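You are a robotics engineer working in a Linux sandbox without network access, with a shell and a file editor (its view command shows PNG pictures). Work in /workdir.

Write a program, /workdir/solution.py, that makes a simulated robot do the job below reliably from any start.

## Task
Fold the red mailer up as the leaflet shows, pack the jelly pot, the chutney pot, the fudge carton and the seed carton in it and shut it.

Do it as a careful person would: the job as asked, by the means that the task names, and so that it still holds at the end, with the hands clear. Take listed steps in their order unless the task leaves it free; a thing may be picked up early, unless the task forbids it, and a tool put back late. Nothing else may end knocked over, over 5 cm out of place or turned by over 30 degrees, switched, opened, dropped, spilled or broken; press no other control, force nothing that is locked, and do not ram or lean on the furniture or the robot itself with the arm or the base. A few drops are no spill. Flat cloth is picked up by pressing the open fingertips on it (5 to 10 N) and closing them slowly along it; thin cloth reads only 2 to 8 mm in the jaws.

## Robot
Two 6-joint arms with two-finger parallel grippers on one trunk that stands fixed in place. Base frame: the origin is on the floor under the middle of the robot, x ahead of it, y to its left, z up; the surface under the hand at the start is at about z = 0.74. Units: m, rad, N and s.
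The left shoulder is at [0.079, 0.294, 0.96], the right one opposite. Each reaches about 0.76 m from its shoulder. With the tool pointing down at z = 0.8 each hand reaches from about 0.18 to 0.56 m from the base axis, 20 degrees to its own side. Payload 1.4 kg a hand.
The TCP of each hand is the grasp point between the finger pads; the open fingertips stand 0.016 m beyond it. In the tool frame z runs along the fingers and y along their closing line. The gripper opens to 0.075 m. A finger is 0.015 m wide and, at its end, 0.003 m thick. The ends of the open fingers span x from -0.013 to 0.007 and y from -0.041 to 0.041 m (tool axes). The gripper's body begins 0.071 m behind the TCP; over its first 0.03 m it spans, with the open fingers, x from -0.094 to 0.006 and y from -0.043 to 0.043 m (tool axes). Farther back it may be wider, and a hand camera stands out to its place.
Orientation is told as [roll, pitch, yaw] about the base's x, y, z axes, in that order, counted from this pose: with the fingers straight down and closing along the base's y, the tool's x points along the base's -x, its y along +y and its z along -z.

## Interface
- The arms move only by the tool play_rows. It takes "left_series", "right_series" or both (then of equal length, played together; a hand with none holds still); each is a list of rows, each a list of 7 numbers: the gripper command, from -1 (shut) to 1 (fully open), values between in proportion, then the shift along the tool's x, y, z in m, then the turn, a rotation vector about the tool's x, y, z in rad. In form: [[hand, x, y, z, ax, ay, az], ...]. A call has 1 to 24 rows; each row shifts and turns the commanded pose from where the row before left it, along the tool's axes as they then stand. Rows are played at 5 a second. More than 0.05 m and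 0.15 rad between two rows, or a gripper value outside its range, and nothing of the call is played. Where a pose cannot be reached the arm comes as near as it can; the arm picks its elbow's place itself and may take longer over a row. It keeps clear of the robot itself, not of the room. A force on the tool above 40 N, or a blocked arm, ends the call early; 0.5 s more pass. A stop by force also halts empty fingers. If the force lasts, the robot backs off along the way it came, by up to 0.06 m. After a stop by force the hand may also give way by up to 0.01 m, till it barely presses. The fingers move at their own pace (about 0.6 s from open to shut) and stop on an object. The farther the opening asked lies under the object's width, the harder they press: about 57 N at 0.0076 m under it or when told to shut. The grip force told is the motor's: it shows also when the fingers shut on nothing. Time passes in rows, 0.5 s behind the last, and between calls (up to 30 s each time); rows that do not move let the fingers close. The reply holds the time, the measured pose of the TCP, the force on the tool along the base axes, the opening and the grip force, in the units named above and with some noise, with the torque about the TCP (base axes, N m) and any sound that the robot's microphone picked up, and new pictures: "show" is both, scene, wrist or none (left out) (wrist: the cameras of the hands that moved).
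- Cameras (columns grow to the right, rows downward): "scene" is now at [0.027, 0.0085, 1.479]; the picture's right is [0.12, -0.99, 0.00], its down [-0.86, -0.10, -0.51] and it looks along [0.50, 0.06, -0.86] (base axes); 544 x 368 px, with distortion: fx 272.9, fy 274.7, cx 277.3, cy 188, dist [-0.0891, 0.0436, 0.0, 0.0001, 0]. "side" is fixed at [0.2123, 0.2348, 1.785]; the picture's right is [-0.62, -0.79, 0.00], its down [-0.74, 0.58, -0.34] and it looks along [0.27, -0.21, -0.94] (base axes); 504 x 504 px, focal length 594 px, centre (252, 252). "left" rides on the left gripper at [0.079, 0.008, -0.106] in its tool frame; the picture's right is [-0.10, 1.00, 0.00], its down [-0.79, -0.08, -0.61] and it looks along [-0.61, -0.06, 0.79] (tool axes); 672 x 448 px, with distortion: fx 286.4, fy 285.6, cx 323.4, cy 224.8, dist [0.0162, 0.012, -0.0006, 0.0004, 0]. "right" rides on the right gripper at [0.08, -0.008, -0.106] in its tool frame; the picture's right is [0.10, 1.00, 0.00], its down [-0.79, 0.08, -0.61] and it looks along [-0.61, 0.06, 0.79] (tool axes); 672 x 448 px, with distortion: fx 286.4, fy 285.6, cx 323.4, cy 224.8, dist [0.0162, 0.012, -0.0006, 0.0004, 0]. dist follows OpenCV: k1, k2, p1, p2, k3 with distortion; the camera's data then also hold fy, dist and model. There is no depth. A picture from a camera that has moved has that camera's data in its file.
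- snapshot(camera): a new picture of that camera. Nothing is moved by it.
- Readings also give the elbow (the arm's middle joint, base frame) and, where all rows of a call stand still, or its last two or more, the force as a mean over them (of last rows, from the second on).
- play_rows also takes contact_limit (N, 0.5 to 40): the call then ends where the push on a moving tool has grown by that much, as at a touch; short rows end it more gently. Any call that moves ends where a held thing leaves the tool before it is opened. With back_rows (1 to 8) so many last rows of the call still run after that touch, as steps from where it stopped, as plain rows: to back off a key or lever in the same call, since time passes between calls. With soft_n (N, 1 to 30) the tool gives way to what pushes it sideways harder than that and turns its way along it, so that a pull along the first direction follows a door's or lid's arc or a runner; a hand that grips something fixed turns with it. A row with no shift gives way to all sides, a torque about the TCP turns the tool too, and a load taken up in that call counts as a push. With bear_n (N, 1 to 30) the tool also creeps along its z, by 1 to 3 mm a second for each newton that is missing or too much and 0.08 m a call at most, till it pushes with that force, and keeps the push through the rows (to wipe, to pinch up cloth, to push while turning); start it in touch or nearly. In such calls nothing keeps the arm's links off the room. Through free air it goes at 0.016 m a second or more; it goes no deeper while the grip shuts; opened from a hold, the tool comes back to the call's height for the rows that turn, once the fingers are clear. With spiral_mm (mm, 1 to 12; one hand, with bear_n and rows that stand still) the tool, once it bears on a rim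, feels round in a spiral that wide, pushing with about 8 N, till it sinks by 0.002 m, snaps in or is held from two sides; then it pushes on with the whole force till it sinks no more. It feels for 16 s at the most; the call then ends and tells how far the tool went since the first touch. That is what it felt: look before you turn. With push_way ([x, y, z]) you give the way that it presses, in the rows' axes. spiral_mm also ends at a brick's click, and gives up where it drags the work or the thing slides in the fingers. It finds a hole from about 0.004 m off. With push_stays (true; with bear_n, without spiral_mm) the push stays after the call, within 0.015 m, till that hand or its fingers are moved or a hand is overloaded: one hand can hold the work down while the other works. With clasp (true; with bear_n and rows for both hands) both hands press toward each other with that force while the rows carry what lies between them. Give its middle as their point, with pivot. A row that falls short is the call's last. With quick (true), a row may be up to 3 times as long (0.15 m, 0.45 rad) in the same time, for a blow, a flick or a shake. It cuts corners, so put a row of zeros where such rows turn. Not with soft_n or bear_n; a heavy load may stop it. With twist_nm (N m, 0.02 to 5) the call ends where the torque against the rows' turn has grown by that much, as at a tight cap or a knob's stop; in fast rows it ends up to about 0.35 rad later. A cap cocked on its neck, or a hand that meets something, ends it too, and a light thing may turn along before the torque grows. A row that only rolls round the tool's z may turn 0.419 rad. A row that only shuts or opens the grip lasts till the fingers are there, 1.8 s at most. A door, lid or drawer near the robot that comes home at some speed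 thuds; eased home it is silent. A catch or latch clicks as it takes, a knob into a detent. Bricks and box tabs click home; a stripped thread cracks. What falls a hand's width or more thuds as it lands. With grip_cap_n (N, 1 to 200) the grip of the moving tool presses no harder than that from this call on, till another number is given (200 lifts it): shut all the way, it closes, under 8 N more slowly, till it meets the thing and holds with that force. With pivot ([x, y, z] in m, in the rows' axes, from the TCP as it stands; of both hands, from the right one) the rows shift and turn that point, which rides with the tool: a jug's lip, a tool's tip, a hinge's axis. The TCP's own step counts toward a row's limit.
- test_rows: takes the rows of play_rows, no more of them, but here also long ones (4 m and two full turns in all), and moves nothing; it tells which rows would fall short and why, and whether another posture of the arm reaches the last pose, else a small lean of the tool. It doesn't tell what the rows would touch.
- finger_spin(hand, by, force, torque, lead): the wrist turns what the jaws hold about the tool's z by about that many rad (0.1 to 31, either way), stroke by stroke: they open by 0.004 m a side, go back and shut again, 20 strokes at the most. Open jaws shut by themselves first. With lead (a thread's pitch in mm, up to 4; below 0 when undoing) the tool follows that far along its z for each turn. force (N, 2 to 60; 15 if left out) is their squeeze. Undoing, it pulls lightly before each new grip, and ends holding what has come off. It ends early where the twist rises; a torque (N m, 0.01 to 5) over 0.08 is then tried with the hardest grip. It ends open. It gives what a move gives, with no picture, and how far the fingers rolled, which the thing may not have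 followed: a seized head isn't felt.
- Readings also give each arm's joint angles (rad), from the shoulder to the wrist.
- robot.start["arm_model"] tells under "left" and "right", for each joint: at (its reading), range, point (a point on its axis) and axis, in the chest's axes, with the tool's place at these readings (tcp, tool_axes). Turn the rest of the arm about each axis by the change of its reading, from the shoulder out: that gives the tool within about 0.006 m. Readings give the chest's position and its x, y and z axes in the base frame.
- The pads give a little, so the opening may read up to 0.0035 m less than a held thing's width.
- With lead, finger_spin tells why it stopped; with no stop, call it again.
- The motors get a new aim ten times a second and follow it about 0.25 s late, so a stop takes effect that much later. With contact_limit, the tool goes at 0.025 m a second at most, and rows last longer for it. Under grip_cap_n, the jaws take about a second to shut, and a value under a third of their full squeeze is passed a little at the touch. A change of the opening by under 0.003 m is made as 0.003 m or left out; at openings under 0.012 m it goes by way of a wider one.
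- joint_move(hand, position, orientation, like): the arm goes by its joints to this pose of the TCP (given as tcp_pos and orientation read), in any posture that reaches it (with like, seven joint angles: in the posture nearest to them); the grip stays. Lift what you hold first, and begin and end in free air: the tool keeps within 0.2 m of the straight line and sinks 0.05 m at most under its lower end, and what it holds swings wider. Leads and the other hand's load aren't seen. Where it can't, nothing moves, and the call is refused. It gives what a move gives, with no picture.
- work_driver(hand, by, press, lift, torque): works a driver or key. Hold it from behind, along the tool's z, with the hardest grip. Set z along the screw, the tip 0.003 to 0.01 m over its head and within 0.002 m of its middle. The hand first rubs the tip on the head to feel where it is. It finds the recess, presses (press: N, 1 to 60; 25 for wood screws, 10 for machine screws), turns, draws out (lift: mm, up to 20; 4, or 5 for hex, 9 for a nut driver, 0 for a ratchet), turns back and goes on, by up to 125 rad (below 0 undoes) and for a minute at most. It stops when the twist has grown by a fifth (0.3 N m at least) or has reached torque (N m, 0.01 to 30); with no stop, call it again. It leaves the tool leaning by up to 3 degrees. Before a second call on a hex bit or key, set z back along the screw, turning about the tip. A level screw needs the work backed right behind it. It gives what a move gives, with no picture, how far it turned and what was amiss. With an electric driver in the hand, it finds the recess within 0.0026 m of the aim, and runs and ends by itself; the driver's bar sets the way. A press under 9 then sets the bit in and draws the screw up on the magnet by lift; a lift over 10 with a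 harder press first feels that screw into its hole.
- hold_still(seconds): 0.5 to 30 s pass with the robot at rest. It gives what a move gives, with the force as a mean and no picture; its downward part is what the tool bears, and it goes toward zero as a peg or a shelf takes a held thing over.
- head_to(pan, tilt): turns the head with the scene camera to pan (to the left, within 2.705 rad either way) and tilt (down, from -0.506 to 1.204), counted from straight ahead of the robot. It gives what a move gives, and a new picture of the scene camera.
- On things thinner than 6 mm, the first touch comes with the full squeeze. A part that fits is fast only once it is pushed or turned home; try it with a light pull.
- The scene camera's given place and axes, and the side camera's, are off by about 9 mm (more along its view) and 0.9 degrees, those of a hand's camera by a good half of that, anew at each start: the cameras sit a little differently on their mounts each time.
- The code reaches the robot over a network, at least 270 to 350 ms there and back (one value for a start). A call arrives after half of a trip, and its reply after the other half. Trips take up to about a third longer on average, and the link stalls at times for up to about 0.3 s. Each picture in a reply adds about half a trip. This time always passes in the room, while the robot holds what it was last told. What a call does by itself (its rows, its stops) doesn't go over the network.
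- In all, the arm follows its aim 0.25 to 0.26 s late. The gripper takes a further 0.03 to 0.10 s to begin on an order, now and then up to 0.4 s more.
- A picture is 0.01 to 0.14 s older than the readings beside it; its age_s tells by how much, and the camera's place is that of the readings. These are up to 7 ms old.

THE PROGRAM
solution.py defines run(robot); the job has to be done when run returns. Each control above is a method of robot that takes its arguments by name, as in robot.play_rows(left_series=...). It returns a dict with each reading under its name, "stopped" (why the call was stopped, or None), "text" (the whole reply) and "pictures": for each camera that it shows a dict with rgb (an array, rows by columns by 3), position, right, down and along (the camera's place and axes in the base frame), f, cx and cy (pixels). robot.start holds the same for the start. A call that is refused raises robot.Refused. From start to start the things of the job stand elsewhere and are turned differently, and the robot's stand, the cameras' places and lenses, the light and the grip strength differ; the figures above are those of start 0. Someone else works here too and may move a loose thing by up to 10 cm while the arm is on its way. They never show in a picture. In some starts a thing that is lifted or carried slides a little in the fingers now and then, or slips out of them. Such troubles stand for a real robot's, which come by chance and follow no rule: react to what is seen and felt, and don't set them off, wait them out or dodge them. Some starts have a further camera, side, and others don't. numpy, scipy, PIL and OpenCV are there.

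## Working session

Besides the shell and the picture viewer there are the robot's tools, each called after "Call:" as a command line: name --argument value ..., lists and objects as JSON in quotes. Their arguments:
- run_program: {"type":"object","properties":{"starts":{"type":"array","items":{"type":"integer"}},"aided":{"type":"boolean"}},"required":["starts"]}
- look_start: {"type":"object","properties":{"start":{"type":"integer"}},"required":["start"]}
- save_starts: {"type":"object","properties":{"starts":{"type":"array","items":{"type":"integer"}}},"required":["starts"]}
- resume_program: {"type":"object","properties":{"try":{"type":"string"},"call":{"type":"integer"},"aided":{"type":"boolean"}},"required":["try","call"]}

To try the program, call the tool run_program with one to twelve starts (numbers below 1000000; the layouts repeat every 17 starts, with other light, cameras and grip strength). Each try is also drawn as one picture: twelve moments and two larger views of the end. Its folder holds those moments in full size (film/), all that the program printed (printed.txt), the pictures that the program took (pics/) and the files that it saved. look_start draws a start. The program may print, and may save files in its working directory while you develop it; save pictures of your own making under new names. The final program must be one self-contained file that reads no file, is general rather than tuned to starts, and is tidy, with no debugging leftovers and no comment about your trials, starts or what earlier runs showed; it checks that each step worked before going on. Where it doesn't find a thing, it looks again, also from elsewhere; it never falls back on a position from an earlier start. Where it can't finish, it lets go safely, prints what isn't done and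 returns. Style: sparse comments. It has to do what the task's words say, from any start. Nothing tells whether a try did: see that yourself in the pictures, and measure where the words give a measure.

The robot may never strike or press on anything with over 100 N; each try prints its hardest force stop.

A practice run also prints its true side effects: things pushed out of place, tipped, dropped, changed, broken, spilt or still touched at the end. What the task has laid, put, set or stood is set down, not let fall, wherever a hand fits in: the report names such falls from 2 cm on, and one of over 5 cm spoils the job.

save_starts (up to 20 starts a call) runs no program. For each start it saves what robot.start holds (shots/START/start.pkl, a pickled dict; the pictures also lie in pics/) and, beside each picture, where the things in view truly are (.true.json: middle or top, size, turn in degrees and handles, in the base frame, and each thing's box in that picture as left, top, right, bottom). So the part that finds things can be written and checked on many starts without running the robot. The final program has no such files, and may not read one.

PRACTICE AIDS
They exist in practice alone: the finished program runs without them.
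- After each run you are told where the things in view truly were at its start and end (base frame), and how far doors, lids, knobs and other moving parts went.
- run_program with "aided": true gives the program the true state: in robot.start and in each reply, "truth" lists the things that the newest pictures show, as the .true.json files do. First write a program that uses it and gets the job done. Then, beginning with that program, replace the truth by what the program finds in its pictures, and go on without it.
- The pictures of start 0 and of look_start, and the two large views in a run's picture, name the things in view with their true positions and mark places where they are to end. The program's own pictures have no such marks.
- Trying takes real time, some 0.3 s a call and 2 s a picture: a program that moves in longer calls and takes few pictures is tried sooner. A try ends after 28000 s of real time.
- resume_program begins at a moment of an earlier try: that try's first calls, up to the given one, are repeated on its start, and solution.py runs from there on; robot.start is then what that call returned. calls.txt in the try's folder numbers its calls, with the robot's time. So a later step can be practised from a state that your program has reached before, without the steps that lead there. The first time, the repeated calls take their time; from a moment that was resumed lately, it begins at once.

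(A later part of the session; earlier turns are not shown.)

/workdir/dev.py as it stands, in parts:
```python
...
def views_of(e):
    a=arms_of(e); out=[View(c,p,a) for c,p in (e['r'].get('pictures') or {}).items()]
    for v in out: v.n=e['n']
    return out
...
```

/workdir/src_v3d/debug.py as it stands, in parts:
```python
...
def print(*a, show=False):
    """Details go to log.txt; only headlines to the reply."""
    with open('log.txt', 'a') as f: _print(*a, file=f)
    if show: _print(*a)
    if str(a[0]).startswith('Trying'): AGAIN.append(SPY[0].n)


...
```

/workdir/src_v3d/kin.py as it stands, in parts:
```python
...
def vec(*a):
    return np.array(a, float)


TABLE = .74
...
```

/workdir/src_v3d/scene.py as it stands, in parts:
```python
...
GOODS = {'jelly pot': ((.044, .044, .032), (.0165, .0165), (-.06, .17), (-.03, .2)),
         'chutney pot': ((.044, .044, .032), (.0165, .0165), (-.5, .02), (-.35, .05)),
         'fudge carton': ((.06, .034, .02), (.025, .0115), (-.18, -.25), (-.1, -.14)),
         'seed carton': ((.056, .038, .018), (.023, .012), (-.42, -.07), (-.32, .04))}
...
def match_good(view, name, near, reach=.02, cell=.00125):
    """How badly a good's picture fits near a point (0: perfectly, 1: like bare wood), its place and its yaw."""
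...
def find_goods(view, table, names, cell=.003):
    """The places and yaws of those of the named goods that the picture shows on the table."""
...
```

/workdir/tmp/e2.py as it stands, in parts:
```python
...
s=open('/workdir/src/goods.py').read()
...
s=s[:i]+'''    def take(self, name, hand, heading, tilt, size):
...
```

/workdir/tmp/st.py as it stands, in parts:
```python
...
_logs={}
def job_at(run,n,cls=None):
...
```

```bash
cd /workdir && ls runs/068_start43/ runs/068_start43/pics | head -60; sed -n 80,100p runs/068_start43/calls.txt | cut -c1-260; cat src/scene.py
```

```text
runs/068_start43/:
calls.txt
film
film.png
log.pkl
log.txt
mark_1.2.pkl
mark_106.7.pkl
pics
printed.txt
solution.py
state.pkl

runs/068_start43/pics:
000_left.json
000_left.png
000_right.json
000_right.png
000_scene.json
000_scene.png
000_side.json
000_side.png
005_scene.json
005_scene.png
006_scene.json
006_scene.png
008_left.json
008_left.png
011_left.json
011_left.png
013_left.json
013_left.png
016_left.json
016_left.png
018_left.json
018_left.png
021_left.json
021_left.png
023_left.json
023_left.png
026_left.json
026_left.png
028_left.json
028_left.png
031_left.json
031_left.png
033_left.json
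033_left.png
036_left.json
036_left.png
040_right.json
040_right.png
043_right.json
043_right.png
045_right.json
045_right.png
048_right.json
048_right.png
050_right.json
050_right.png
80 143.0 s snapshot
81 144.1 s play_rows
82 144.4 s snapshot
83 145.6 s play_rows
84 147.5 s play_rows
85 151.1 s play_rows
86 152.5 s play_rows
87 154.9 s play_rows
88 156.0 s play_rows
89 157.3 s play_rows
90 158.5 s play_rows
91 159.8 s play_rows
92 162.6 s play_rows
93 164.0 s play_rows
94 164.3 s snapshot
95 164.8 s snapshot
96 165.6 s snapshot
97 170.0 s play_rows
98 170.3 s snapshot
99 173.7 s play_rows
100 176.7 s play_rows


def tints(colour):
    return -np.diff(np.log(colour + 6), axis=-1)


def wood_tint(view):
    """The table's tint and brightness in this picture."""
    colour, seen = top_view(view, np.arange(.3, .6, .01), np.arange(-.55, .55, .01), TABLE)
    colour = colour[seen & (redness(colour) < .45) & (tints(colour)[..., 1] > .25)]
    return (np.median(tints(colour), 0), np.median(colour[:, 1])) if len(colour) > 20 else (vec(.25, .45), 110.)


class Table:
    """The top's near and side edges, and the two ends of the leaflet's foot."""

    def __init__(self, view, cell=.004):
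        xs, ys = np.arange(.1, .9, cell), np.arange(-.8, .8, cell)
        colour, seen = top_view(view, xs, ys, TABLE)
        tint, bright = wood_tint(view)
        off, lit = tints(colour) - tint, colour[..., 1] / bright
        wood = (np.abs(off) < (.1, .17)).all(2) & (lit > .3)
        pale = (off[..., 1] < -.2) & (lit > .9)
        seen &= redness(colour) < RED

        def edge(places, wood, lit, seen):
            """The first of the places where the wood ends or suddenly gets darker."""
            both = seen[3:] & seen[:-3]
            gone = ((~wood[3:] | (lit[3:] < .75 * lit[:-3])) & both).sum(1) > .6 * np.maximum(both.sum(1), 16)
            return places[2 + np.argmax(np.r_[gone[:-1], True])]

        rows, columns = np.flatnonzero(xs < .37)[::-1], np.abs(ys) < .4
        self.near = edge(xs[rows], *[a[rows][:, columns] for a in (wood, lit, seen)])
        rows = (xs > .35) & (xs < .8)
        self.left, self.right = [edge(ys[c], *[a[rows].T[c] for a in (wood, lit, seen)])
                                 for c in (np.flatnonzero(ys > .47), np.flatnonzero(ys < -.47)[::-1])]
        pale &= (xs > .5)[:, None] & (ys < self.left - .03) & (ys > self.right + .03)
        _, parts, stats, _ = cv2.connectedComponentsWithStats(pale.astype(np.uint8))
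        self.foot = np.array([(.9, self.right), (.9, self.left)])
        if len(stats) > 1 and stats[1:, 4].max() * cell ** 2 > .008:
            sheet = parts == 1 + stats[1:, 4].argmax()
            hull = cv2.convexHull(np.argwhere(sheet))[:, 0] * cell + (xs[0], ys[0])
            hull = cv2.approxPolyDP(hull.astype(np.float32), .012, True)[:, 0]
            ends = [e for e in np.stack([hull, np.roll(hull, 1, 0)], 1) if abs(e[0, 1] - e[1, 1]) > .2]
            if ends:
                self.foot = min(ends, key=lambda e: e[:, 0].sum()).astype(float)
                self.foot = self.foot[self.foot[:, 1].argsort()]

    def far(self, y):
        """How far ahead the top is free."""
        (x0, y0), (x1, y1) = self.foot
        return np.interp(y, (y0 - .1, y0 - .03, y1 + .03, y1 + .1), (.9, x0, x1, .9))

    def holds(self, p, rim=0.):
        x, y = p[..., 0], p[..., 1]
        return (x > self.near + rim) & (x < self.far(y) - rim) & (y < self.left - rim) & (y > self.right + rim)


# Length, width, height; the label's half sizes; the tints of the rim round it and of the sides, against the wood.
GOODS = {'jelly pot': ((.044, .044, .032), (.0165, .0165), (-.06, .17), (-.03, .2)),
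         'chutney pot': ((.044, .044, .032), (.0165, .0165), (-.5, .02), (-.35, .05)),
         'fudge carton': ((.06, .034, .02), (.025, .0115), (-.18, -.25), (-.1, -.14)),
         'seed carton': ((.056, .038, .018), (.023, .012), (-.42, -.07), (-.32, .04))}
LABEL = (-.22, -.355)


def outline(name, half, yaw):
    turn = np.radians(np.arange(0, 360, 15))
    shape = np.c_[np.cos(turn), np.sin(turn)] if 'pot' in name else np.array([(1, 1), (1, -1), (-1, -1), (-1, 1)])
    return (shape * half) @ rz(yaw)[:2, :2].T


def match_good(view, name, near, reach=.02, cell=.00125):
    """How badly a good's picture fits near a point (0: perfectly, 1: like bare wood), its place and its yaw."""
    (length, width, height), label, rim, sides = GOODS[name]
    half, top = int(.062 / cell), near + UP * height
    grid = np.arange(-half - int(reach / cell), half + int(reach / cell) + 1) * cell
    colour, seen = top_view(view, top[0] + grid, top[1] + grid, top[2])
    tint = np.clip(tints(colour) - wood_tint(view)[0], -.55, .3)
    picture = np.dstack([tint, (tint ** 2).sum(2), np.ones(seen.shape)]) * (seen & (redness(colour) < RED + .1))[..., None]
    foot, blur = (view.p - top)[:2] * height / (view.p[2] - near[2]), np.linalg.norm(view.p - top) / view.f[0] / cell

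    def paint(layers):
        drawn = np.zeros((2 * half + 1, 2 * half + 1, 2), np.float32)
        for points, value in layers:
            cv2.fillConvexPoly(drawn, cv2.convexHull(np.round((points[:, ::-1] / cell + half) * 16).astype(np.int32)), value, shift=4)
        return drawn

    def at(yaw):
        shape, around = [outline(name, (length / 2 + d, width / 2 + d), yaw) for d in (0, .007)]
        skirt = np.r_[shape, shape + foot * (.25 if 'pot' in name else 1)]
        model = cv2.GaussianBlur(paint([(skirt, sides), (shape, rim), (outline(name, label, yaw), LABEL)]), (0, 0), .9 * blur)
        layers = [(np.r_[around, around + foot], 0 if 'pot' in name else 1)]
        window = paint(layers + [(np.r_[shape, around - .007 * unit(foot)], 1)])[..., :1]
        strength = (model ** 2).sum(2, keepdims=True)
        weights = np.dstack([-2 * model, np.ones(window.shape), .4 * strength]) * window / (strength * window).sum()
        miss = .6 + cv2.matchTemplate(picture.astype(np.float32), weights.astype(np.float32), cv2.TM_CCORR)
        i, j = np.unravel_index(miss.argmin(), miss.shape)
        return miss[i, j], near + (grid[i + half], grid[j + half], 0), yaw

    best = min(map(at, [0] if 'pot' in name else range(0, 180, 15)), key=lambda b: b[0])
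    return best if 'pot' in name else min(map(at, best[2] + np.arange(-8, 9, 2)), key=lambda b: b[0])


def within_reach(p):
    return np.hypot(p[0] - .06, abs(p[1]) - .3) < .68


def find_goods(view, table, names, cell=.003):
    """The places and yaws of those of the named goods that the picture shows on the table."""
    xs, ys = np.arange(table.near, .8, cell), np.arange(table.right, table.left, cell)
    colour, seen = top_view(view, xs, ys, TABLE + .025)
    tint, bright = wood_tint(view)
    pale = seen & (tints(colour)[..., 1] < tint[1] - .17) & (colour[..., 1] > .8 * bright) & (redness(colour) < tint[0] - .08)
    _, _, stats, middles = cv2.connectedComponentsWithStats(cv2.morphologyEx(pale.astype(np.uint8), cv2.MORPH_CLOSE, np.ones((3, 3))))
    spots = [vec(xs[int(i)], ys[int(j)], TABLE) for (j, i), area in zip(middles, stats[:, 4] * cell ** 2) if 2e-4 < area < .005]
    tries = [(*match_good(view, name, spot, cell=.002), name) for spot in spots if table.holds(spot, .015) and within_reach(spot) for name in names]
    found = {}
    for miss, at, yaw, name in sorted(tries, key=lambda t: t[0]):
        if miss < .35 and name not in found and all(np.linalg.norm(at - other) > .036 for other, _ in found.values()):
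            found[name] = at, yaw
    return found
```

```bash
cd /workdir && ls runs/068_start43/pics | sed -n 60,140p | grep png | tr '\n' ' '; cat tmp/st.py; cat tmp/gt.py
```

```text
068_right.png 071_scene.png 072_scene.png 074_scene.png 075_scene.png 077_left.png 082_left.png 095_scene.png 096_scene.png 098_left.png 100_left.png 115_scene.png 116_scene.png 117_scene.png 119_left.png 123_right.png 126_left.png 130_right.png 134_left.png 137_right.png 146_scene.png 147_scene.png 148_scene.png 150_left.png 153_right.png 157_left.png 161_right.png 164_left.png 168_right.png 176_scene.png 177_scene.png 178_scene.png 180_left.png 183_right.png 187_left.png 190_right.png 194_left.png 197_right.png 206_scene.png 207_scene.png 208_scene.png import os
os.environ['SRC']='kin model track scene motion plan job goods drag fold walls pack lid'
exec(open('/workdir/dev.py').read())
def say(*a,**k): pass
def unplain(v):
    if isinstance(v, tuple) and v and isinstance(v[0], str) and v[0] in ('Mailer', 'Table'):
        o = object.__new__(globals()[v[0]]); o.__dict__.update(v[1]); return o
    return v
_logs={}
def job_at(run,n,cls=None):
    if run not in _logs: _logs[run]=load(run)
    e=[e for e in _logs[run] if e['n']==n][-1]; d=e['state']
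    for c in OFF: OFF[c][:]=d['off'][c]
    j=(cls or LAST)(types.SimpleNamespace(start=e['r']))
    j.arms.aim,j.arms.sent,j.arms.lead,j.arms.gap=d['arms']
    for k,v in d['job'].items(): setattr(j,k,unplain(v))
    j.T=d['T']
    return j
LAST=[globals()[n] for n in ('Folding','Walls','Packing','Closing') if n in globals()][-1]
# gt.py RUN name hand from to : where a good truly is, with the hand
exec(open('/workdir/dev.py').read())
run,name,hand,a,b=sys.argv[1:6]; L=load(run)
for e in L:
    if int(a)<=e['n']<=int(b) and e['state']:
        d=e['state']; G=d['gauge']
        for c in OFF: OFF[c][:]=d['off'][c]
        t=[t for t in e['r'].get('truth') or [] if t['name'].startswith(name)]; A=arms_of(e)
        print(e['n'],e['call'][:5],f"{e['r']['t']:.1f}",np.round((A.point(hand)-UP*TABLE)*1e3),f"g{A.opening(hand)*1e3:.0f}",np.round(A.push(hand),1),*[(np.round((G[0]@t['centre']+G[1]-UP*TABLE)*1e3),t['yaw'],t['tilt']) for t in t],e['r'].get('heard') or '',e['r'].get('stopped') or '')
```

```bash
cd /workdir && cat src/job.py src/motion.py
```

```text
OTHER = {'left': 'right', 'right': 'left'}
# The fingertips' x, y toward the hand's side and height; where the fingers come from (0: that side, 90: the robot),
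# their tilt, and where the camera points.
ASIDE = (.24, .54, .22, 150, 12, 150)
SURVEY = ((.33, .17, .19, 0, 0, 90), (.42, .2, .17, 20, 15, 0), (.4, .2, .1, 0, 40, 0), (.42, -.02, .11, 10, 45, 0),
          (.38, 0, .1, 20, 15, 10), (.36, .15, .12, 45, 30, 45), (.43, -.03, .12, 70, 35, 70), (.41, .03, .1, 90, 28, 90),
          (.38, .13, .11, 90, 25, 90), (.37, .16, .09, 0, 45, 90), (.44, .14, .1, 10, 25, 60), (.27, .2, .1, 10, 10, 10))


def leaning(out, tilt):
    """The direction of fingers that come from the side `out`, tilted from the vertical."""
    return -out * sd(tilt) - UP * cd(tilt)


def stance(hand, x, y, z, source, tilt, camera):
    out, camera = [vec(-sd(a), SIDE[hand] * cd(a), 0) for a in (source, camera)]
    return tool(vec(x, SIDE[hand] * y, TABLE + z), leaning(out, tilt), camera)


class Job:
    def __init__(self, robot):
        self.robot, self.arms = robot, Arms(robot)
        self.box, self.table, self.goods, self.packed, self.holds = None, None, {}, {}, {}
        self.known = {'base': 0.}

    def view(self, camera):
        return View(camera, self.robot.snapshot(camera=camera)['pictures'][camera], self.arms)

    def wait(self, seconds):
        self.arms.note(self.robot.hold_still(seconds=seconds))

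    def pose(self, tip, along, camera, at=TIP):
        """A hand pose given in the mailer's frame."""
        m = self.box
        return tool(m.world(tip), m.R @ np.asarray(along, float), m.R @ np.asarray(camera, float), at)

    def space(self, hand, gap=None, without=(), load=()):
        a, other = self.arms, OTHER[hand]
        things = {name: good_solid(name, *place) for name, place in self.goods.items()}
        things.update(panel_solids(self.box) if self.box else {})
        solids = [TOP, TRUNK, *NEIGHBOURS] + [solid for name, solid in things.items() if name not in without]
        solids += [leaflet_solid(self.table.foot)] if self.table else []
        solids += arm_solids(other, a.joints(other), a.opening(other)) if other not in without else []
        return Space(hand, a.opening(hand) if gap is None else gap, solids, load)

    def travel(self, hand, pose, **known):
        """Takes the hand to a pose round all that stands in the way. Its fingers close first, or open last."""
        self.let_go(hand)
        a, carrying = self.arms, 'load' in known
        gap = min(a.gap[hand], pose[2]) if len(pose) > 2 else a.gap[hand]
        corners = self.space(hand, None if carrying else gap, **known).route(a.joints(hand), ik(hand, *pose[:2])[0])
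        if corners is None:
            raise Mishap(f'the {hand} hand finds no free way')
        way = [(*p, gap) for p in [a.aim[hand]] * int(gap < a.gap[hand] - .02) + a.swing(hand, *corners)]
        a.move(hand, *way, *[pose] * (3 if len(pose) > 2 and pose[2] > gap + .003 else 1), carrying=carrying)

    def let_go(self, hand, by=.065):
        """Takes a hand off the part of the mailer that it holds, if any."""
        a, part = self.arms, self.holds.pop(hand, None)
        p, R = a.pose(hand)
        if part == 'base':
            a.move(hand, a.raised(hand, .004), a.raised(hand, by), step=.02)
        elif part:
            a.move(hand, (p, R), *[(p, R, .032)] * 2)
            a.move(hand, (p - R[:, 2] * by, R), step=.02, grip_cap_n=200)

    def withdraw(self):
        """Takes the hands back the way they came, a holding hand last, and aside."""
        a = self.arms
        for hand in sorted(SIDE, key=self.holds.__contains__):
            with suppress(Mishap):
                if hand in self.holds:
                    self.let_go(hand)
                else:
                    a.move(hand, a.raised(hand, .004), *a.trail[hand][::-1], step=.02)
                a.move(hand, *[a.raised(hand, .01)] * 2, grip_cap_n=200)
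                a.align(hand)
        with suppress(Mishap):
            self.aside()

    def until(self, done, act, failure, *guesses, tries=3):
        """Repeats a step till it is seen to be done. Guesses: the hinge angles that it should leave, or else might."""
        for left in range(tries, -1, -1):
            try:
                if done():
                    return
                if left:
                    act()
                    if guesses:
                        self.look(*guesses)
            except Mishap as mishap:
                print(f'Trying again: {mishap}')
                print('   at', ' '.join(f'{f.name}:{f.lineno}' for f in __import__('traceback').extract_tb(mishap.__traceback__)[1:]))  #D
                self.withdraw()
                self.look(*guesses, {})
        raise Trouble(failure)

    def views(self):
        near = [hand for hand in SIDE if np.linalg.norm(self.arms.point(hand) - self.box.o) < .4]
        return [self.view(camera) for camera in ['scene'] + near]

    def look(self, *guesses):
        """Follows the mailer in new pictures. A half raised lid may tip it backward."""
        m = Mailer(self.box.o, self.box.yaw, {**self.box.ang, **self.known})
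        guesses = [{name: a for name, a in g.items() if name not in self.known} for g in guesses or [{}]]
        if not self.holds:
            guesses += [{**g, 'base': 32} for g in guesses if 20 < g.get('back', m.ang['back']) < 42]
        self.box = track(m, self.views(), guesses, self.known)

    def approach(self, hand, pose):
        """Travels to pose(), which goes by the mailer, and makes sure that the mailer has not been moved meanwhile."""
        for _ in range(3):
            before = self.box
            self.travel(hand, pose())
            self.look()
            if np.linalg.norm(self.box.o - before.o) < .012:
                return
        raise Mishap('the mailer does not stay in its place')

    def look_at_blank(self):
        views = self.views()
        for guess in (self.box, find_blank(views[0]) or self.box):
            m = fit(guess, views[:1], dict(x=.04, y=.04, yaw=15), (30, 16, 8, 4))
            m = fit(m, views, dict(x=.01, y=.01, yaw=3))
            print('blank', m.share)  #D
            if m.share > .4:
                self.box = m
                return
        self.aside()
        view = self.overview()
        self.box = fit(self.box, [view], dict(x=.02, y=.02, yaw=4))

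    def aside(self, *hands):
        left = list(hands or SIDE)
        for hand in left * 3:
            if hand in left:
                try:
                    self.travel(hand, stance(hand, *ASIDE))
                    left.remove(hand)
                except Mishap:
                    print('no way aside', hand)  #D
                    with suppress(Mishap):
                        self.arms.move(hand, self.arms.raised(hand, .04), step=.015)
        if left:
            raise Mishap(f'the {left[0]} hand cannot get out of the way')

    def overview(self):
        """Finds the flat blank and the table with the head's camera."""
        for pan, tilt in ((0, 1.), (.3, 1.1), (-.3, .85)):
            self.robot.head_to(pan=pan, tilt=tilt)
            view = self.view('scene')
            blank = find_blank(view)
            if blank:
                self.box, self.table = blank, Table(view)
                return view
        raise Trouble('the flat mailer is not to be seen')

    def calibrate(self):
        """Finds the errors of arms and cameras from many views of the flat blank."""
        self.aside()
        for _ in range(3):
            views, before = [self.overview()], self.box
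            for hand in SIDE:
                for place in SURVEY:
                    pose = (*stance(hand, *place), OPEN)
                    if self.space(hand, OPEN).room(pose) > .005:
                        self.travel(hand, pose)
                        views.append(self.view(hand))
                self.aside(hand)
            views.append(self.overview())
            if np.linalg.norm(self.box.o - before.o) > .012 or abs(wrap(self.box.yaw - before.yaw, 180)) > 5:
                continue
            tips = {hand: fingertips([v for v in views if v.name == hand]) for hand in SIDE}
            tips = {hand: px for hand, px in tips.items() if px is not None}
            self.box = fit(self.box, views, dict(x=.03, y=.03, yaw=4), (48, 32, 20, 12, 6, 3), tips)
            for hand in SIDE:
                self.arms.anew(hand)
            if self.box.share > .45:
                self.table = Table(views[-1])
                return
        raise Trouble('the cameras do not agree on where the mailer is')


TIP = vec(0, 0, .016)
OPEN = .075
PLAY = np.radians([.18, .04, .03, .03, .05, .07])
LEAD = np.radians([.17, .6, .4, .28, .37, .3]) + PLAY


def sd(deg):
    return np.sin(np.radians(deg))


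def cd(deg):
    return np.cos(np.radians(deg))


def tool(tip, along, camera, at=TIP):
    """The TCP pose that puts the hand's point `at` on tip, with the fingers along and the camera toward camera."""
    z = unit(along)
    x = unit(camera - z * (z @ camera))
    R = np.c_[x, np.cross(z, x), z]
    return tip - R @ at, R


class Trouble(Exception):
    """The job cannot go on."""


class Mishap(Trouble):
    """A step went wrong and may be tried again."""


class Arms:
    """Plays ways, lists of (position, axes) or (position, axes, opening), leading each joint by its friction."""

    def __init__(self, robot):
        self.robot, self.now, self.clicks = robot, robot.start, 0
        self.aim, self.sent, self.lead, self.trail = {}, {}, {}, {hand: [] for hand in SIDE}
        for hand in SIDE:
            self.anew(hand)
        self.gap = {h: min(OPEN, self.opening(h)) for h in SIDE}

    def anew(self, hand):
        self.lead[hand] = np.zeros(6)
        self.aim[hand], self.sent[hand] = self.pose(hand), self.reading(hand)

    def note(self, reply):
        self.now = reply
        self.clicks += str(reply.get('heard')).count('click')

    def reading(self, hand):
        return (np.array(self.now[hand + '_tcp_pos'], float),
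                Rot.from_euler('xyz', self.now[hand + '_orientation']).as_matrix() @ R0)

    def joints(self, hand):
        return ik(hand, *self.reading(hand), off=AS_TOLD)[0] - PLAY * self.lead[hand] / LEAD

    def pose(self, hand):
        return fk(hand, self.joints(hand))

    def point(self, hand, at=TIP):
        p, R = self.pose(hand)
        return p + R @ at

    def opening(self, hand):
        return self.now[hand + '_finger_gap']

    def _steps(self, ways, step, turn):
        at = {h: (*self.aim[h], self.gap[h]) for h in ways}
        out = {h: [] for h in ways}
        for k in range(max(len(w) for w in ways.values())):
            to = {h: (*w[min(k, len(w) - 1)], at[h][2])[:3] for h, w in ways.items()}
            spin = {h: logr(at[h][1].T @ to[h][1]) for h in ways}
            n = max(max(np.linalg.norm(to[h][0] - at[h][0]) / step, np.linalg.norm(spin[h]) / turn) for h in ways)
            n = max(1, int(np.ceil(n - 1e-6)))
            for h in ways:
                (p, R, _), (p1, R1, gap) = at[h], to[h]
                a, b = p + R @ TIP, p1 + R1 @ TIP
                for f in np.arange(1, n + 1) / n:
                    Rf = R @ rotv(spin[h] * f)
                    out[h].append((a + (b - a) * f - Rf @ TIP, Rf, gap))
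            at = to
        return out

    def _row(self, hand, p, R, gap):
        q = ik(hand, p, R)[0]
        self.lead[hand] = np.clip(self.lead[hand] + np.clip(2 * (q - ik(hand, *self.aim[hand])[0]), -LEAD, LEAD), -LEAD, LEAD)
        (p0, A), (p1, B) = self.sent[hand], fk(hand, q + self.lead[hand], off=AS_TOLD)
        shift, spin = [v * min(1, most / (np.linalg.norm(v) + 1e-9)) for v, most in ((A.T @ (p1 - p0), .049), (logr(A.T @ B), .148))]
        self.aim[hand], self.gap[hand], self.sent[hand] = (p, R), gap, (p0 + A @ shift, A @ rotv(spin))
        return [float(a) for a in (np.clip(2 * gap / OPEN - 1, -1, 1), *shift, *spin)]

    def play(self, ways, step=.033, turn=.125, carrying=False, **options):
        steps, k = self._steps(ways, step, turn), 0
        while k < len(next(iter(steps.values()))):
            series = {h + '_series': [self._row(h, *r) for r in rows[k:k + 24]] for h, rows in steps.items()}
            self.note(self.robot.play_rows(**series, **options))
            k += 24
            why = self.now['stopped'] or 'out of reach' * ('out of reach' in self.now['text'])
            if why:
                for h in SIDE:
                    if h in ways or f'({h} hand)' in why:
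                        self.anew(h)
                emptied = re.search(r'in row (\d+)[^:]*: the held thing left', why)
                if carrying or not emptied:
                    raise Mishap(why.split(';')[0])
                k += int(emptied[1]) - 25
        for h in ways:
            self.trail[h].append((*self.pose(h), self.gap[h]))

    def align(self, hand):
        """Takes the place where the hand hangs in free air for the one that it was sent to."""
        self.aim[hand], self.sent[hand] = self.pose(hand), fk(hand, self.joints(hand) + self.lead[hand], off=AS_TOLD)

    def settle(self, hand, within=.002, **options):
        """Makes up, in free air, for what the hand stands off its aim."""
        for _ in range(2):
            p, R = self.aim[hand]
            if np.linalg.norm(p + R @ TIP - self.point(hand)) > within:
                self.align(hand)
                self.move(hand, (p, R), (p, R), **options)

    def move(self, hand, *way, **options):
        self.play({hand: list(way)}, **options)

    def swing(self, hand, *corners):
        """A way through sets of joint angles, along which the joints turn evenly."""
        q0, way, self.trail[hand] = ik(hand, *self.aim[hand])[0], [], []
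        for q1 in corners:
            Q = np.linspace(q0, q1, 9)
            p, R = fk(hand, Q)
            steps = np.linalg.norm(np.diff(p, axis=0), axis=1) / .031, [np.linalg.norm(logr(A.T @ B)) / .12 for A, B in zip(R, R[1:])]
            way += list(zip(*fk(hand, np.linspace(q0, q1, int(8 * np.max(steps)) + 2)[1:]))) + [fk(hand, q1)]
            q0 = q1
        return way

    def raised(self, hand, by):
        p, R = self.pose(hand)
        return p + UP * by, R

    def lacking(self, hand, tip):
        """The force that would bring the fingertips from where they are to tip."""
        J = jacobian(hand, self.joints(hand), self.point(hand))[:3]
        return np.linalg.solve(J / KP @ J.T + np.eye(3) / 1500, tip - self.point(hand))

    def push(self, hand):
        """The force that the fingertips put on things, from how far the joints lag."""
        q = self.joints(hand)
        trust = 1 / vec(.45, 1.2, .6, .07, .07, .05)
        J = jacobian(hand, q, self.point(hand))[:3].T * trust[:, None]
        return np.linalg.lstsq(J, KP * (ik(hand, *self.sent[hand], off=AS_TOLD)[0] - self.lead[hand] - q) * trust, rcond=None)[0]
```

```bash
cd /workdir && python3 tmp/gt.py 068_start43 jelly left 76 120 | cut -c1-220; python3 tmp/gt.py 068_start43 chutney left 94 100 | cut -c1-200; sed -n 1,400p runs/068_start43/printed.txt | tail -20 | cut -c1-400
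```

```text
76 play_ 137.2 [241. 540. 220.] g53 [ 0.4  0.1 -2.5] (array([335., 329.,  16.]), -15.0, 0)  
77 snaps 137.2 [241. 540. 220.] g53 [ 0.4  0.1 -2.5] (array([335., 329.,  16.]), -15.0, 0)  
78 snaps 137.2 [241. 540. 220.] g53 [ 0.4  0.1 -2.5] (array([335., 329.,  16.]), -15.0, 0)  
79 play_ 142.7 [335. 328.  69.] g72 [-0.2  0.2  3.2] (array([335., 329.,  16.]), -15.0, 0)  
80 snaps 142.7 [335. 328.  69.] g72 [-0.2  0.2  3.2] (array([335., 329.,  16.]), -15.0, 0)  
81 play_ 144.1 [338. 329.  47.] g72 [-0.2  0.2  3.4] (array([335., 329.,  16.]), -15.0, 0)  
82 snaps 144.1 [338. 329.  47.] g72 [-0.2  0.2  3.4] (array([335., 329.,  16.]), -15.0, 0)  
83 play_ 145.6 [338. 329.  47.] g72 [-0.2  0.2  3.4] (array([335., 329.,  16.]), -15.0, 0)  
84 play_ 147.5 [338. 329.  11.] g72 [-0.2  0.2  3.7] (array([335., 329.,  16.]), -15.0, 0)  
85 play_ 151.1 [338. 330.  11.] g43 [-0.2  0.1  3.7] (array([335., 329.,  16.]), -15.0, 0)  
86 play_ 152.5 [340. 330.  42.] g43 [ 0.2  0.2 -3.4] (array([337., 329.,  47.]), -14.0, 0)  
87 play_ 154.9 [371. 443.  96.] g30 [-0.1 -0.3 -0.4] (array([348., 439.,  16.]), 0.0, 0)  stopped in row 6 (left hand): the held thing left the tool; the commanded pose is now the measured one
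88 play_ 156.0 [369. 443.  98.] g14 [ 0.2  0.1 -2.7] (array([348., 439.,  16.]), 0.0, 0)  
89 play_ 157.3 [368. 443. 107.] g0 [ 0.2  0.  -2.7] (array([348., 439.,  16.]), 0.0, 0)  
90 play_ 158.5 [368. 443. 107.] g0 [ 0.2  0.  -2.7] (array([348., 439.,  16.]), 0.0, 0)  
91 play_ 159.8 [368. 443. 108.] g0 [ 0.2  0.  -2.7] (array([348., 439.,  16.]), 0.0, 0)  
92 play_ 162.6 [239. 541. 221.] g0 [ 0.4  0.1 -2.5] (array([348., 439.,  16.]), 0.0, 0)  
93 play_ 164.0 [239. 541. 221.] g0 [ 0.4  0.1 -2.5] (array([348., 439.,  16.]), 0.0, 0)  
94 snaps 164.0 [239. 541. 221.] g0 [ 0.4  0.1 -2.5] (array([348., 439.,  16.]), 0.0, 0)  
95 snaps 164.0 [239. 541. 221.] g0 [ 0.4  0.1 -2.5] (array([348., 439.,  16.]), 0.0, 0)  
96 snaps 164.0 [239. 541. 221.] g0 [ 0.4  0.1 -2.5] (array([348., 439.,  16.]), 0.0, 0)  
97 play_ 170.0 [361. 419. 180.] g75 [-0.   0.3 -0.9] (array([348., 439.,  16.]), 0.0, 0)  
98 snaps 170.0 [361. 419. 180.] g75 [-0.   0.3 -0.9] (array([348., 439.,  16.]), 0.0, 0)  
99 play_ 173.7 [241. 541. 220.] g75 [ 0.  -0.3  1.1] (array([348., 439.,  16.]), 0.0, 0)  
100 play_ 176.7 [241. 541. 220.] g75 [ 0.  -0.3  1.1] (array([348., 439.,  16.]), 0.0, 0)  
101 snaps 176.7 [241. 541. 220.] g75 [ 0.  -0.3  1.1] (array([348., 439.,  16.]), 0.0, 0)  
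102 play_ 180.4 [241. 541. 220.] g75 [ 0.  -0.3  1.2] (array([348., 439.,  16.]), 0.0, 0)  
103 play_ 184.8 [501. 249. 182.] g75 [-0.1  0.2 -0.4] (array([348., 439.,  16.]), 0.0, 0)  
104 snaps 184.8 [501. 249. 182.] g75 [-0.1  0.2 -0.4] (array([348., 439.,  16.]), 0.0, 0)  
105 play_ 190.0 [241. 541. 221.] g75 [ 0.3 -0.   0.9] (array([348., 439.,  16.]), 0.0, 0)  
106 play_ 194.4 [241. 541. 221.] g75 [ 0.3 -0.   0.9] (array([348., 439.,  16.]), 0.0, 0)  
107 snaps 194.4 [241. 541. 221.] g75 [ 0.3 -0.   0.9] (array([348., 439.,  16.]), 0.0, 0)  
108 play_ 199.4 [241. 541. 221.] g75 [ 0.3 -0.   0.9] (array([348., 439.,  16.]), 0.0, 0)  
109 play_ 203.2 [298. 200. 178.] g75 [0.7 0.4 2.3] (array([348., 439.,  16.]), 0.0, 0)  
110 snaps 203.2 [298. 200. 178.] g75 [0.7 0.4 2.3] (array([348., 439.,  16.]), 0.0, 0)  
111 play_ 207.8 [240. 542. 222.] g75 [ 0.3 -0.3 -2.3] (array([348., 439.,  16.]), 0.0, 0)  
112 play_ 211.7 [240. 542. 223.] g75 [ 0.3 -0.3 -2.3] (array([348., 439.,  16.]), 0.0, 0)  
113 snaps 211.7 [240. 542. 223.] g75 [ 0.3 -0.3 -2.3] (array([348., 439.,  16.]), 0.0, 0)  
114 play_ 216.1 [240. 542. 223.] g75 [ 0.3 -0.3 -2.3] (array([348., 439.,  16.]), 0.0, 0)  
115 play_ 217.4 [242. 545. 226.] g75 [ 0.2 -0.4 -0.5] (array([348., 439.,  16.]), 0.0, 0)  
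116 play_ 218.6 [242. 547. 237.] g75 [ 0.4 -0.1 -2.1] (array([348., 439.,  16.]), 0.0, 0)  
117 play_ 219.8 [242. 547. 237.] g75 [ 0.4 -0.1 -2.1] (array([348., 439.,  16.]), 0.0, 0)  
118 play_ 221.0 [242. 547. 237.] g75 [ 0.4 -0.1 -2.1] (array([348., 439.,  16.]), 0.0, 0)  
119 play_ 222.5 [240. 541. 223.] g75 [-0.1 -0.2  0.4] (array([348., 439.,  16.]), 0.0, 0)  
120 play_ 224.0 [240. 541. 223.] g75 [-0.1 -0.2  0.4] (array([348., 439.,  16.]), 0.0, 0)  
94 snaps 164.0 [239. 541. 221.] g0 [ 0.4  0.1 -2.5] (array([398., 450.,  16.]), 72.0, 0)  
95 snaps 164.0 [239. 541. 221.] g0 [ 0.4  0.1 -2.5] (array([398., 450.,  16.]), 72.0, 0)  
96 snaps 164.0 [239. 541. 221.] g0 [ 0.4  0.1 -2.5] (array([398., 450.,  16.]), 72.0, 0)  
97 play_ 170.0 [361. 419. 180.] g75 [-0.   0.3 -0.9] (array([398., 450.,  16.]), 72.0, 0)  
98 snaps 170.0 [361. 419. 180.] g75 [-0.   0.3 -0.9] (array([398., 450.,  16.]), 72.0, 0)  
99 play_ 173.7 [241. 541. 220.] g75 [ 0.  -0.3  1.1] (array([398., 450.,  16.]), 72.0, 0)  
100 play_ 176.7 [241. 541. 220.] g75 [ 0.  -0.3  1.1] (array([398., 450.,  16.]), 72.0, 0)  
cal@1 room@58 FAILED #337 Trouble('the goods cannot be moved out of the way') | again [87, 114, 141, 168, 195, 222, 249, 276, 303, 330] wrong [] t 696 real 663 
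```

```bash
cd /workdir && python3 -c "
from PIL import Image
import glob
fs=['runs/068_start43/pics/%s.png'%n for n in ('115_scene','119_left','126_left','134_left')]
ims=[Image.open(f).convert('RGB').resize((672,448)) for f in fs]
W=Image.new('RGB',(1344,896))
for i,im in enumerate(ims): W.paste(im,((i%2)*672,(i//2)*448))
W.save('tmp/a.png')"
```

```text
(no output)
```

View /workdir/tmp/a.png

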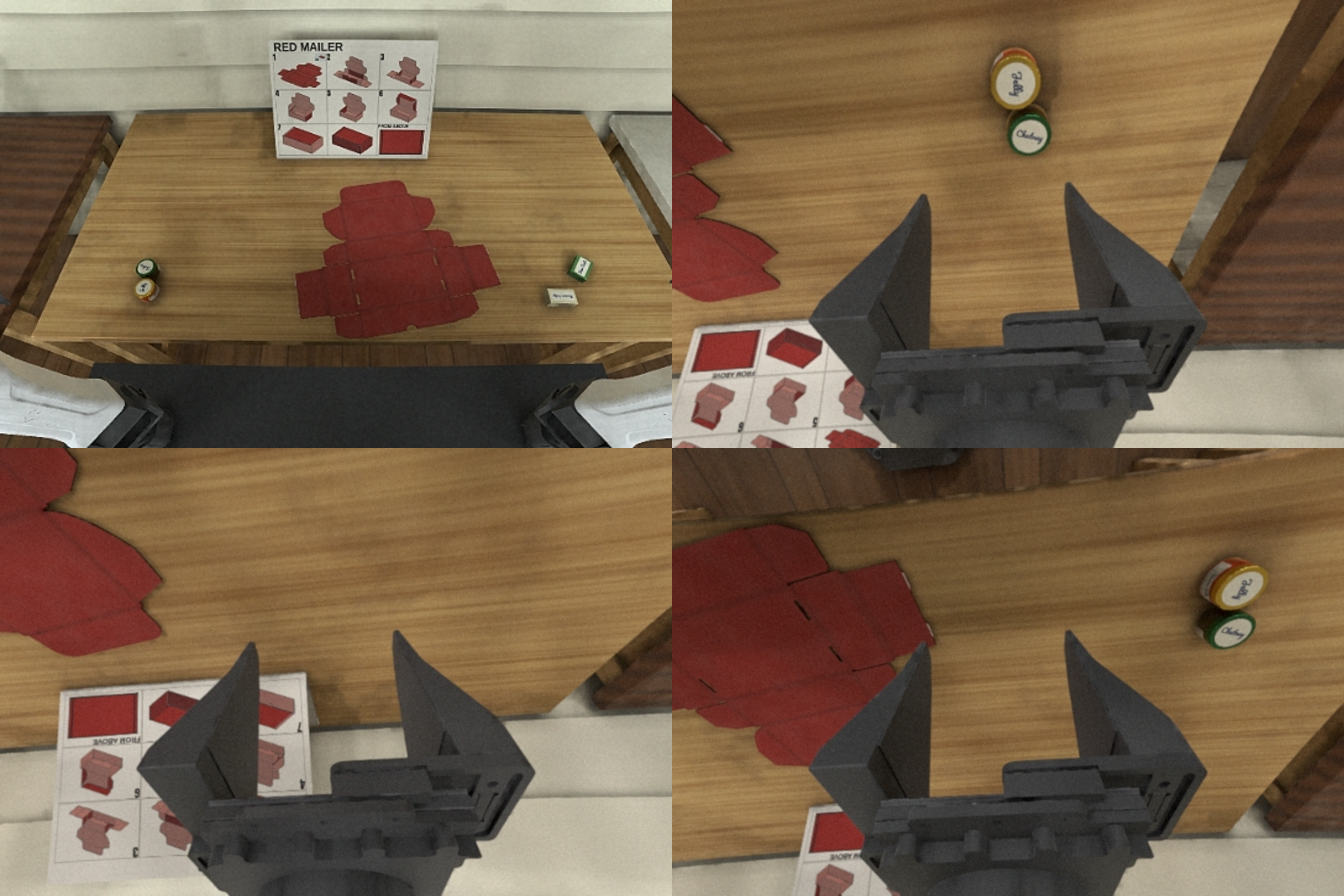

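```bash
cd /workdir && cat src/plan.py; cat > tmp/f43.py <<'E'
exec(open('/workdir/tmp/st.py').read())
run='068_start43'
j=job_at(run,96)
L=_logs[run]
for e in L:
    if 94<=e['n']<=114 and e['call'].startswith('snap'):
        for v in views_of(e):
            print(e['n'],v.name,{k:np.round(a[0],3) for k,a in find_goods(v,j.table,list(GOODS)).items()})
            for name,at in (('jelly pot',vec(.348,.439,TABLE)),('chutney pot',vec(.398,.45,TABLE))):
                m=match_good(v,name,at,cell=.002); print('   ',name,round(float(m[0]),2),np.round(m[1]-at,3))
E
python3 tmp/f43.py
```

```text
# Solids are boxes with rounded edges: middle, axes, half sizes, rounding.
TOP = (vec(.6, 0, TABLE - .1), np.eye(3), vec(.45, .9, .1), 0)
TRUNK = (vec(.03, 0, .885), np.eye(3), vec(.13, .4, .045), .012)
NEIGHBOURS = [(vec(.5, s * .95, TABLE), np.eye(3), vec(.5, .28, .15), 0) for s in (1, -1)]
LINKS = ((2, 3, .045), (3, 4, .04))
LEVER = vec(.42, .42, .36, .25, .2, .12)
MARGIN = .02


def bounds(points, R, rounding=0.):
    low, high = (points @ R).min(0), (points @ R).max(0)
    return R @ (low + high) / 2, R, (high - low) / 2, rounding


def panel_solids(m):
    out = {}
    for name, (R, t) in frames(m.ang).items():
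        flat = np.array([(u, v, w) for u, v in PANELS[name][3] for w in (0, CARD)])
        out[name] = bounds(m.world(flat @ R.T + t), m.R @ R)
    return out


def good_solid(name, at, yaw):
    size = vec(*GOODS[name][0])
    return at + UP * size[2] / 2, rz(yaw), size / 2, 0


def leaflet_solid(foot):
    across = unit(np.r_[foot[1] - foot[0], 0])
    slope = unit(np.cross(across, UP) + UP)
    ends = np.c_[foot, [TABLE, TABLE]] + np.outer((-.02, .02), across)
    return bounds(np.r_[ends, ends + .35 * slope], np.c_[slope, across, np.cross(slope, across)], .004)


def arm_solids(hand, q, gap):
    """An arm as the other one must avoid it; the robot itself keeps the two further apart than they could be."""
    p, R, links = fk(hand, q, True)
    out = [bounds(hull, R, .004 if k < 4 else .018) for k, hull in enumerate(hand_hulls(p, R, gap))]
    for i, j, radius in ((1, 2, .05), *LINKS):
        along = unit(links[j][0] - links[i][0])
        axes = np.c_[along, links[1][1], np.cross(along, links[1][1])]
        out.append(bounds(np.array([links[i][0], links[j][0]]), axes, radius + .018))
    return out


def hand_points(gap):
    out = []
    for hull in hand_hulls(np.zeros(3), np.eye(3), gap):
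        grid = hull.reshape(2, 2, 2, 3)
        for axis in range(3):
            ends = np.moveaxis(grid, axis, 0)
            n = int(np.linalg.norm(ends[1] - ends[0], axis=-1).max() / .027) + 2
            grid = np.moveaxis(np.linspace(ends[0], ends[1], n), 0, axis)
        out.append(grid.reshape(-1, 3))
    return np.vstack(out)


class Space:
    """The room that a hand has among solids; load: points of what it holds, in the tool's frame."""

    def __init__(self, hand, gap, solids, load=()):
        self.hand, self.points = hand, np.vstack([hand_points(gap), *load])
        self.radii = np.r_[np.full(len(self.points), .002), np.repeat([r for *_, r in LINKS], 6)]
        self.middle, self.axes, self.half, self.rounding = map(np.array, zip(*solids))

    def gaps(self, Q):
        """The distance from each solid, for each set of joint angles."""
        p, R, links = fk(self.hand, Q, True)
        arm = [np.linspace(links[i][0], links[j][0], 6, axis=1) for i, j, _ in LINKS]
        pts = np.concatenate([p[:, None] + self.points @ R.transpose(0, 2, 1), *arm], 1).astype(np.float32)
        out = []
        for middle, axes, half in zip(self.middle, self.axes, self.half):
            beyond = np.maximum(np.abs((pts - middle) @ axes) - half, 0)
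            out.append((np.sqrt(np.einsum('...i,...i', beyond, beyond)) - self.radii).min(1))
        return np.array(out).T - self.rounding

    def room(self, *poses):
        """The least room, in m, that the hand has at these poses; a joint's end counts too."""
        Q, free = zip(*[ik(self.hand, *pose[:2]) for pose in poses])
        return min(self.gaps(np.array(Q)).min(), .2 * (min(free) - .02))

    def route(self, q0, q1):
        """The corners of a short free way in joint space, or None. Near its ends it may pass closer."""
        hand, ends, rng = self.hand, np.array([q0, q1]), np.random.default_rng(0)
        tight, tips = self.gaps(ends), fk(hand, ends)[0]
        tight = np.minimum(.7 * tight, tight - .001)

        def between(a, b, step):
            return np.linspace(a, b, int(np.linalg.norm((b - a) * LEVER) / step) + 2)[1:]

        def toward(a, b):
            """The free part of the straight way from a to b, and whether that is all of it."""
            Q = between(a, b, .012)
            gone = np.linalg.norm(fk(hand, Q)[0][:, None] - tips, axis=2)
            free = (self.gaps(Q) > np.minimum((tight + .25 * gone[..., None]).min(1), MARGIN)).all(1)
            return (Q, True) if free.all() else (Q[:max(0, free.argmin() - 1)], False)

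        def grow(tree, target):
            way = min(tree, key=lambda way: np.linalg.norm((way[-1] - target) * LEVER))
            Q, there = toward(way[-1], target)
            tree += [way + [q] for q in Q[::-1][::5][::-1]]
            return there

        def shortened(way):
            out, left = way[:1], [q for a, b in zip(way, way[1:]) for q in between(a, b, .04)]
            while left:
                k = next((k for k in range(len(left) - 1, 0, -1) if toward(out[-1], left[k])[1]), 0)
                out, left = out + [left[k]], left[k + 1:]
            return out

        if toward(q0, q1)[1]:
            return [q1]
        trees = [[q0]], [[q1]]
        backs = [(k, *ik(hand, p + way * d, R)) for d in (.05, .11, .18) for k, (p, R) in enumerate(zip(*fk(hand, ends)))
                 for way in (UP, -R[:, 2], vec(0, SIDE[hand], .3))]
        spread = np.linspace(.05, .2, 300)[:, None] * (1, .7, .7, .7, .7, .4) / LEVER
        Q = q0 + (q1 - q0) * rng.uniform(0, 1, (300, 1)) + rng.normal(0, spread)
        Q = np.clip(Q, np.maximum(Q_LO + .06, (-9, -9, .55, -9, -9, -9)), Q_HI - .06)
        for k, target in [(k, q) for k, q, room in backs if room > .03] + [(i % 2, q) for i, q in enumerate(Q)]:
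            grow(trees[k], target)
            if grow(trees[1 - k], trees[k][-1][-1]):
                return shortened(shortened(trees[0][-1] + trees[1][-1][-2::-1])[::-1])[-2::-1]
        return None
94 scene {'fudge carton': array([ 0.334, -0.463,  0.74 ]), 'seed carton': array([ 0.407, -0.535,  0.74 ]), 'chutney pot': array([0.399, 0.449, 0.74 ])}
    jelly pot 0.43 [0. 0. 0.]
    chutney pot 0.11 [0. 0. 0.]
95 scene {'fudge carton': array([ 0.333, -0.463,  0.74 ]), 'seed carton': array([ 0.407, -0.535,  0.74 ]), 'chutney pot': array([0.399, 0.449, 0.74 ])}
    jelly pot 0.4 [0. 0. 0.]
    chutney pot 0.11 [0. 0. 0.]
96 scene {'fudge carton': array([ 0.333, -0.463,  0.74 ]), 'seed carton': array([ 0.407, -0.535,  0.74 ]), 'chutney pot': array([0.399, 0.449, 0.74 ])}
    jelly pot 0.41 [0. 0. 0.]
    chutney pot 0.11 [0. 0. 0.]
98 left {'chutney pot': array([0.399, 0.45 , 0.74 ])}
    jelly pot 0.52 [0.002 0.    0.   ]
    chutney pot 0.1 [0.002 0.    0.   ]
101 right {'fudge carton': array([ 0.333, -0.465,  0.74 ]), 'seed carton': array([ 0.405, -0.537,  0.74 ])}
    jelly pot 0.6 [-0.02 -0.02  0.  ]
    chutney pot 0.6 [-0.02 -0.02  0.  ]
104 left {}
    jelly pot 0.6 [-0.02 -0.02  0.  ]
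    chutney pot 0.6 [-0.02 -0.02  0.  ]
107 right {}
    jelly pot 0.6 [-0.02 -0.02  0.  ]
    chutney pot 0.6 [-0.02 -0.02  0.  ]
110 left {'chutney pot': array([0.4  , 0.453, 0.74 ])}
    jelly pot 0.46 [0.    0.002 0.   ]
    chutney pot 0.12 [0.    0.002 0.   ]
113 right {'fudge carton': array([ 0.333, -0.465,  0.74 ]), 'seed carton': array([ 0.407, -0.537,  0.74 ])}
    jelly pot 0.6 [-0.02 -0.02  0.  ]
    chutney pot 0.6 [-0.02 -0.02  0.  ]
```

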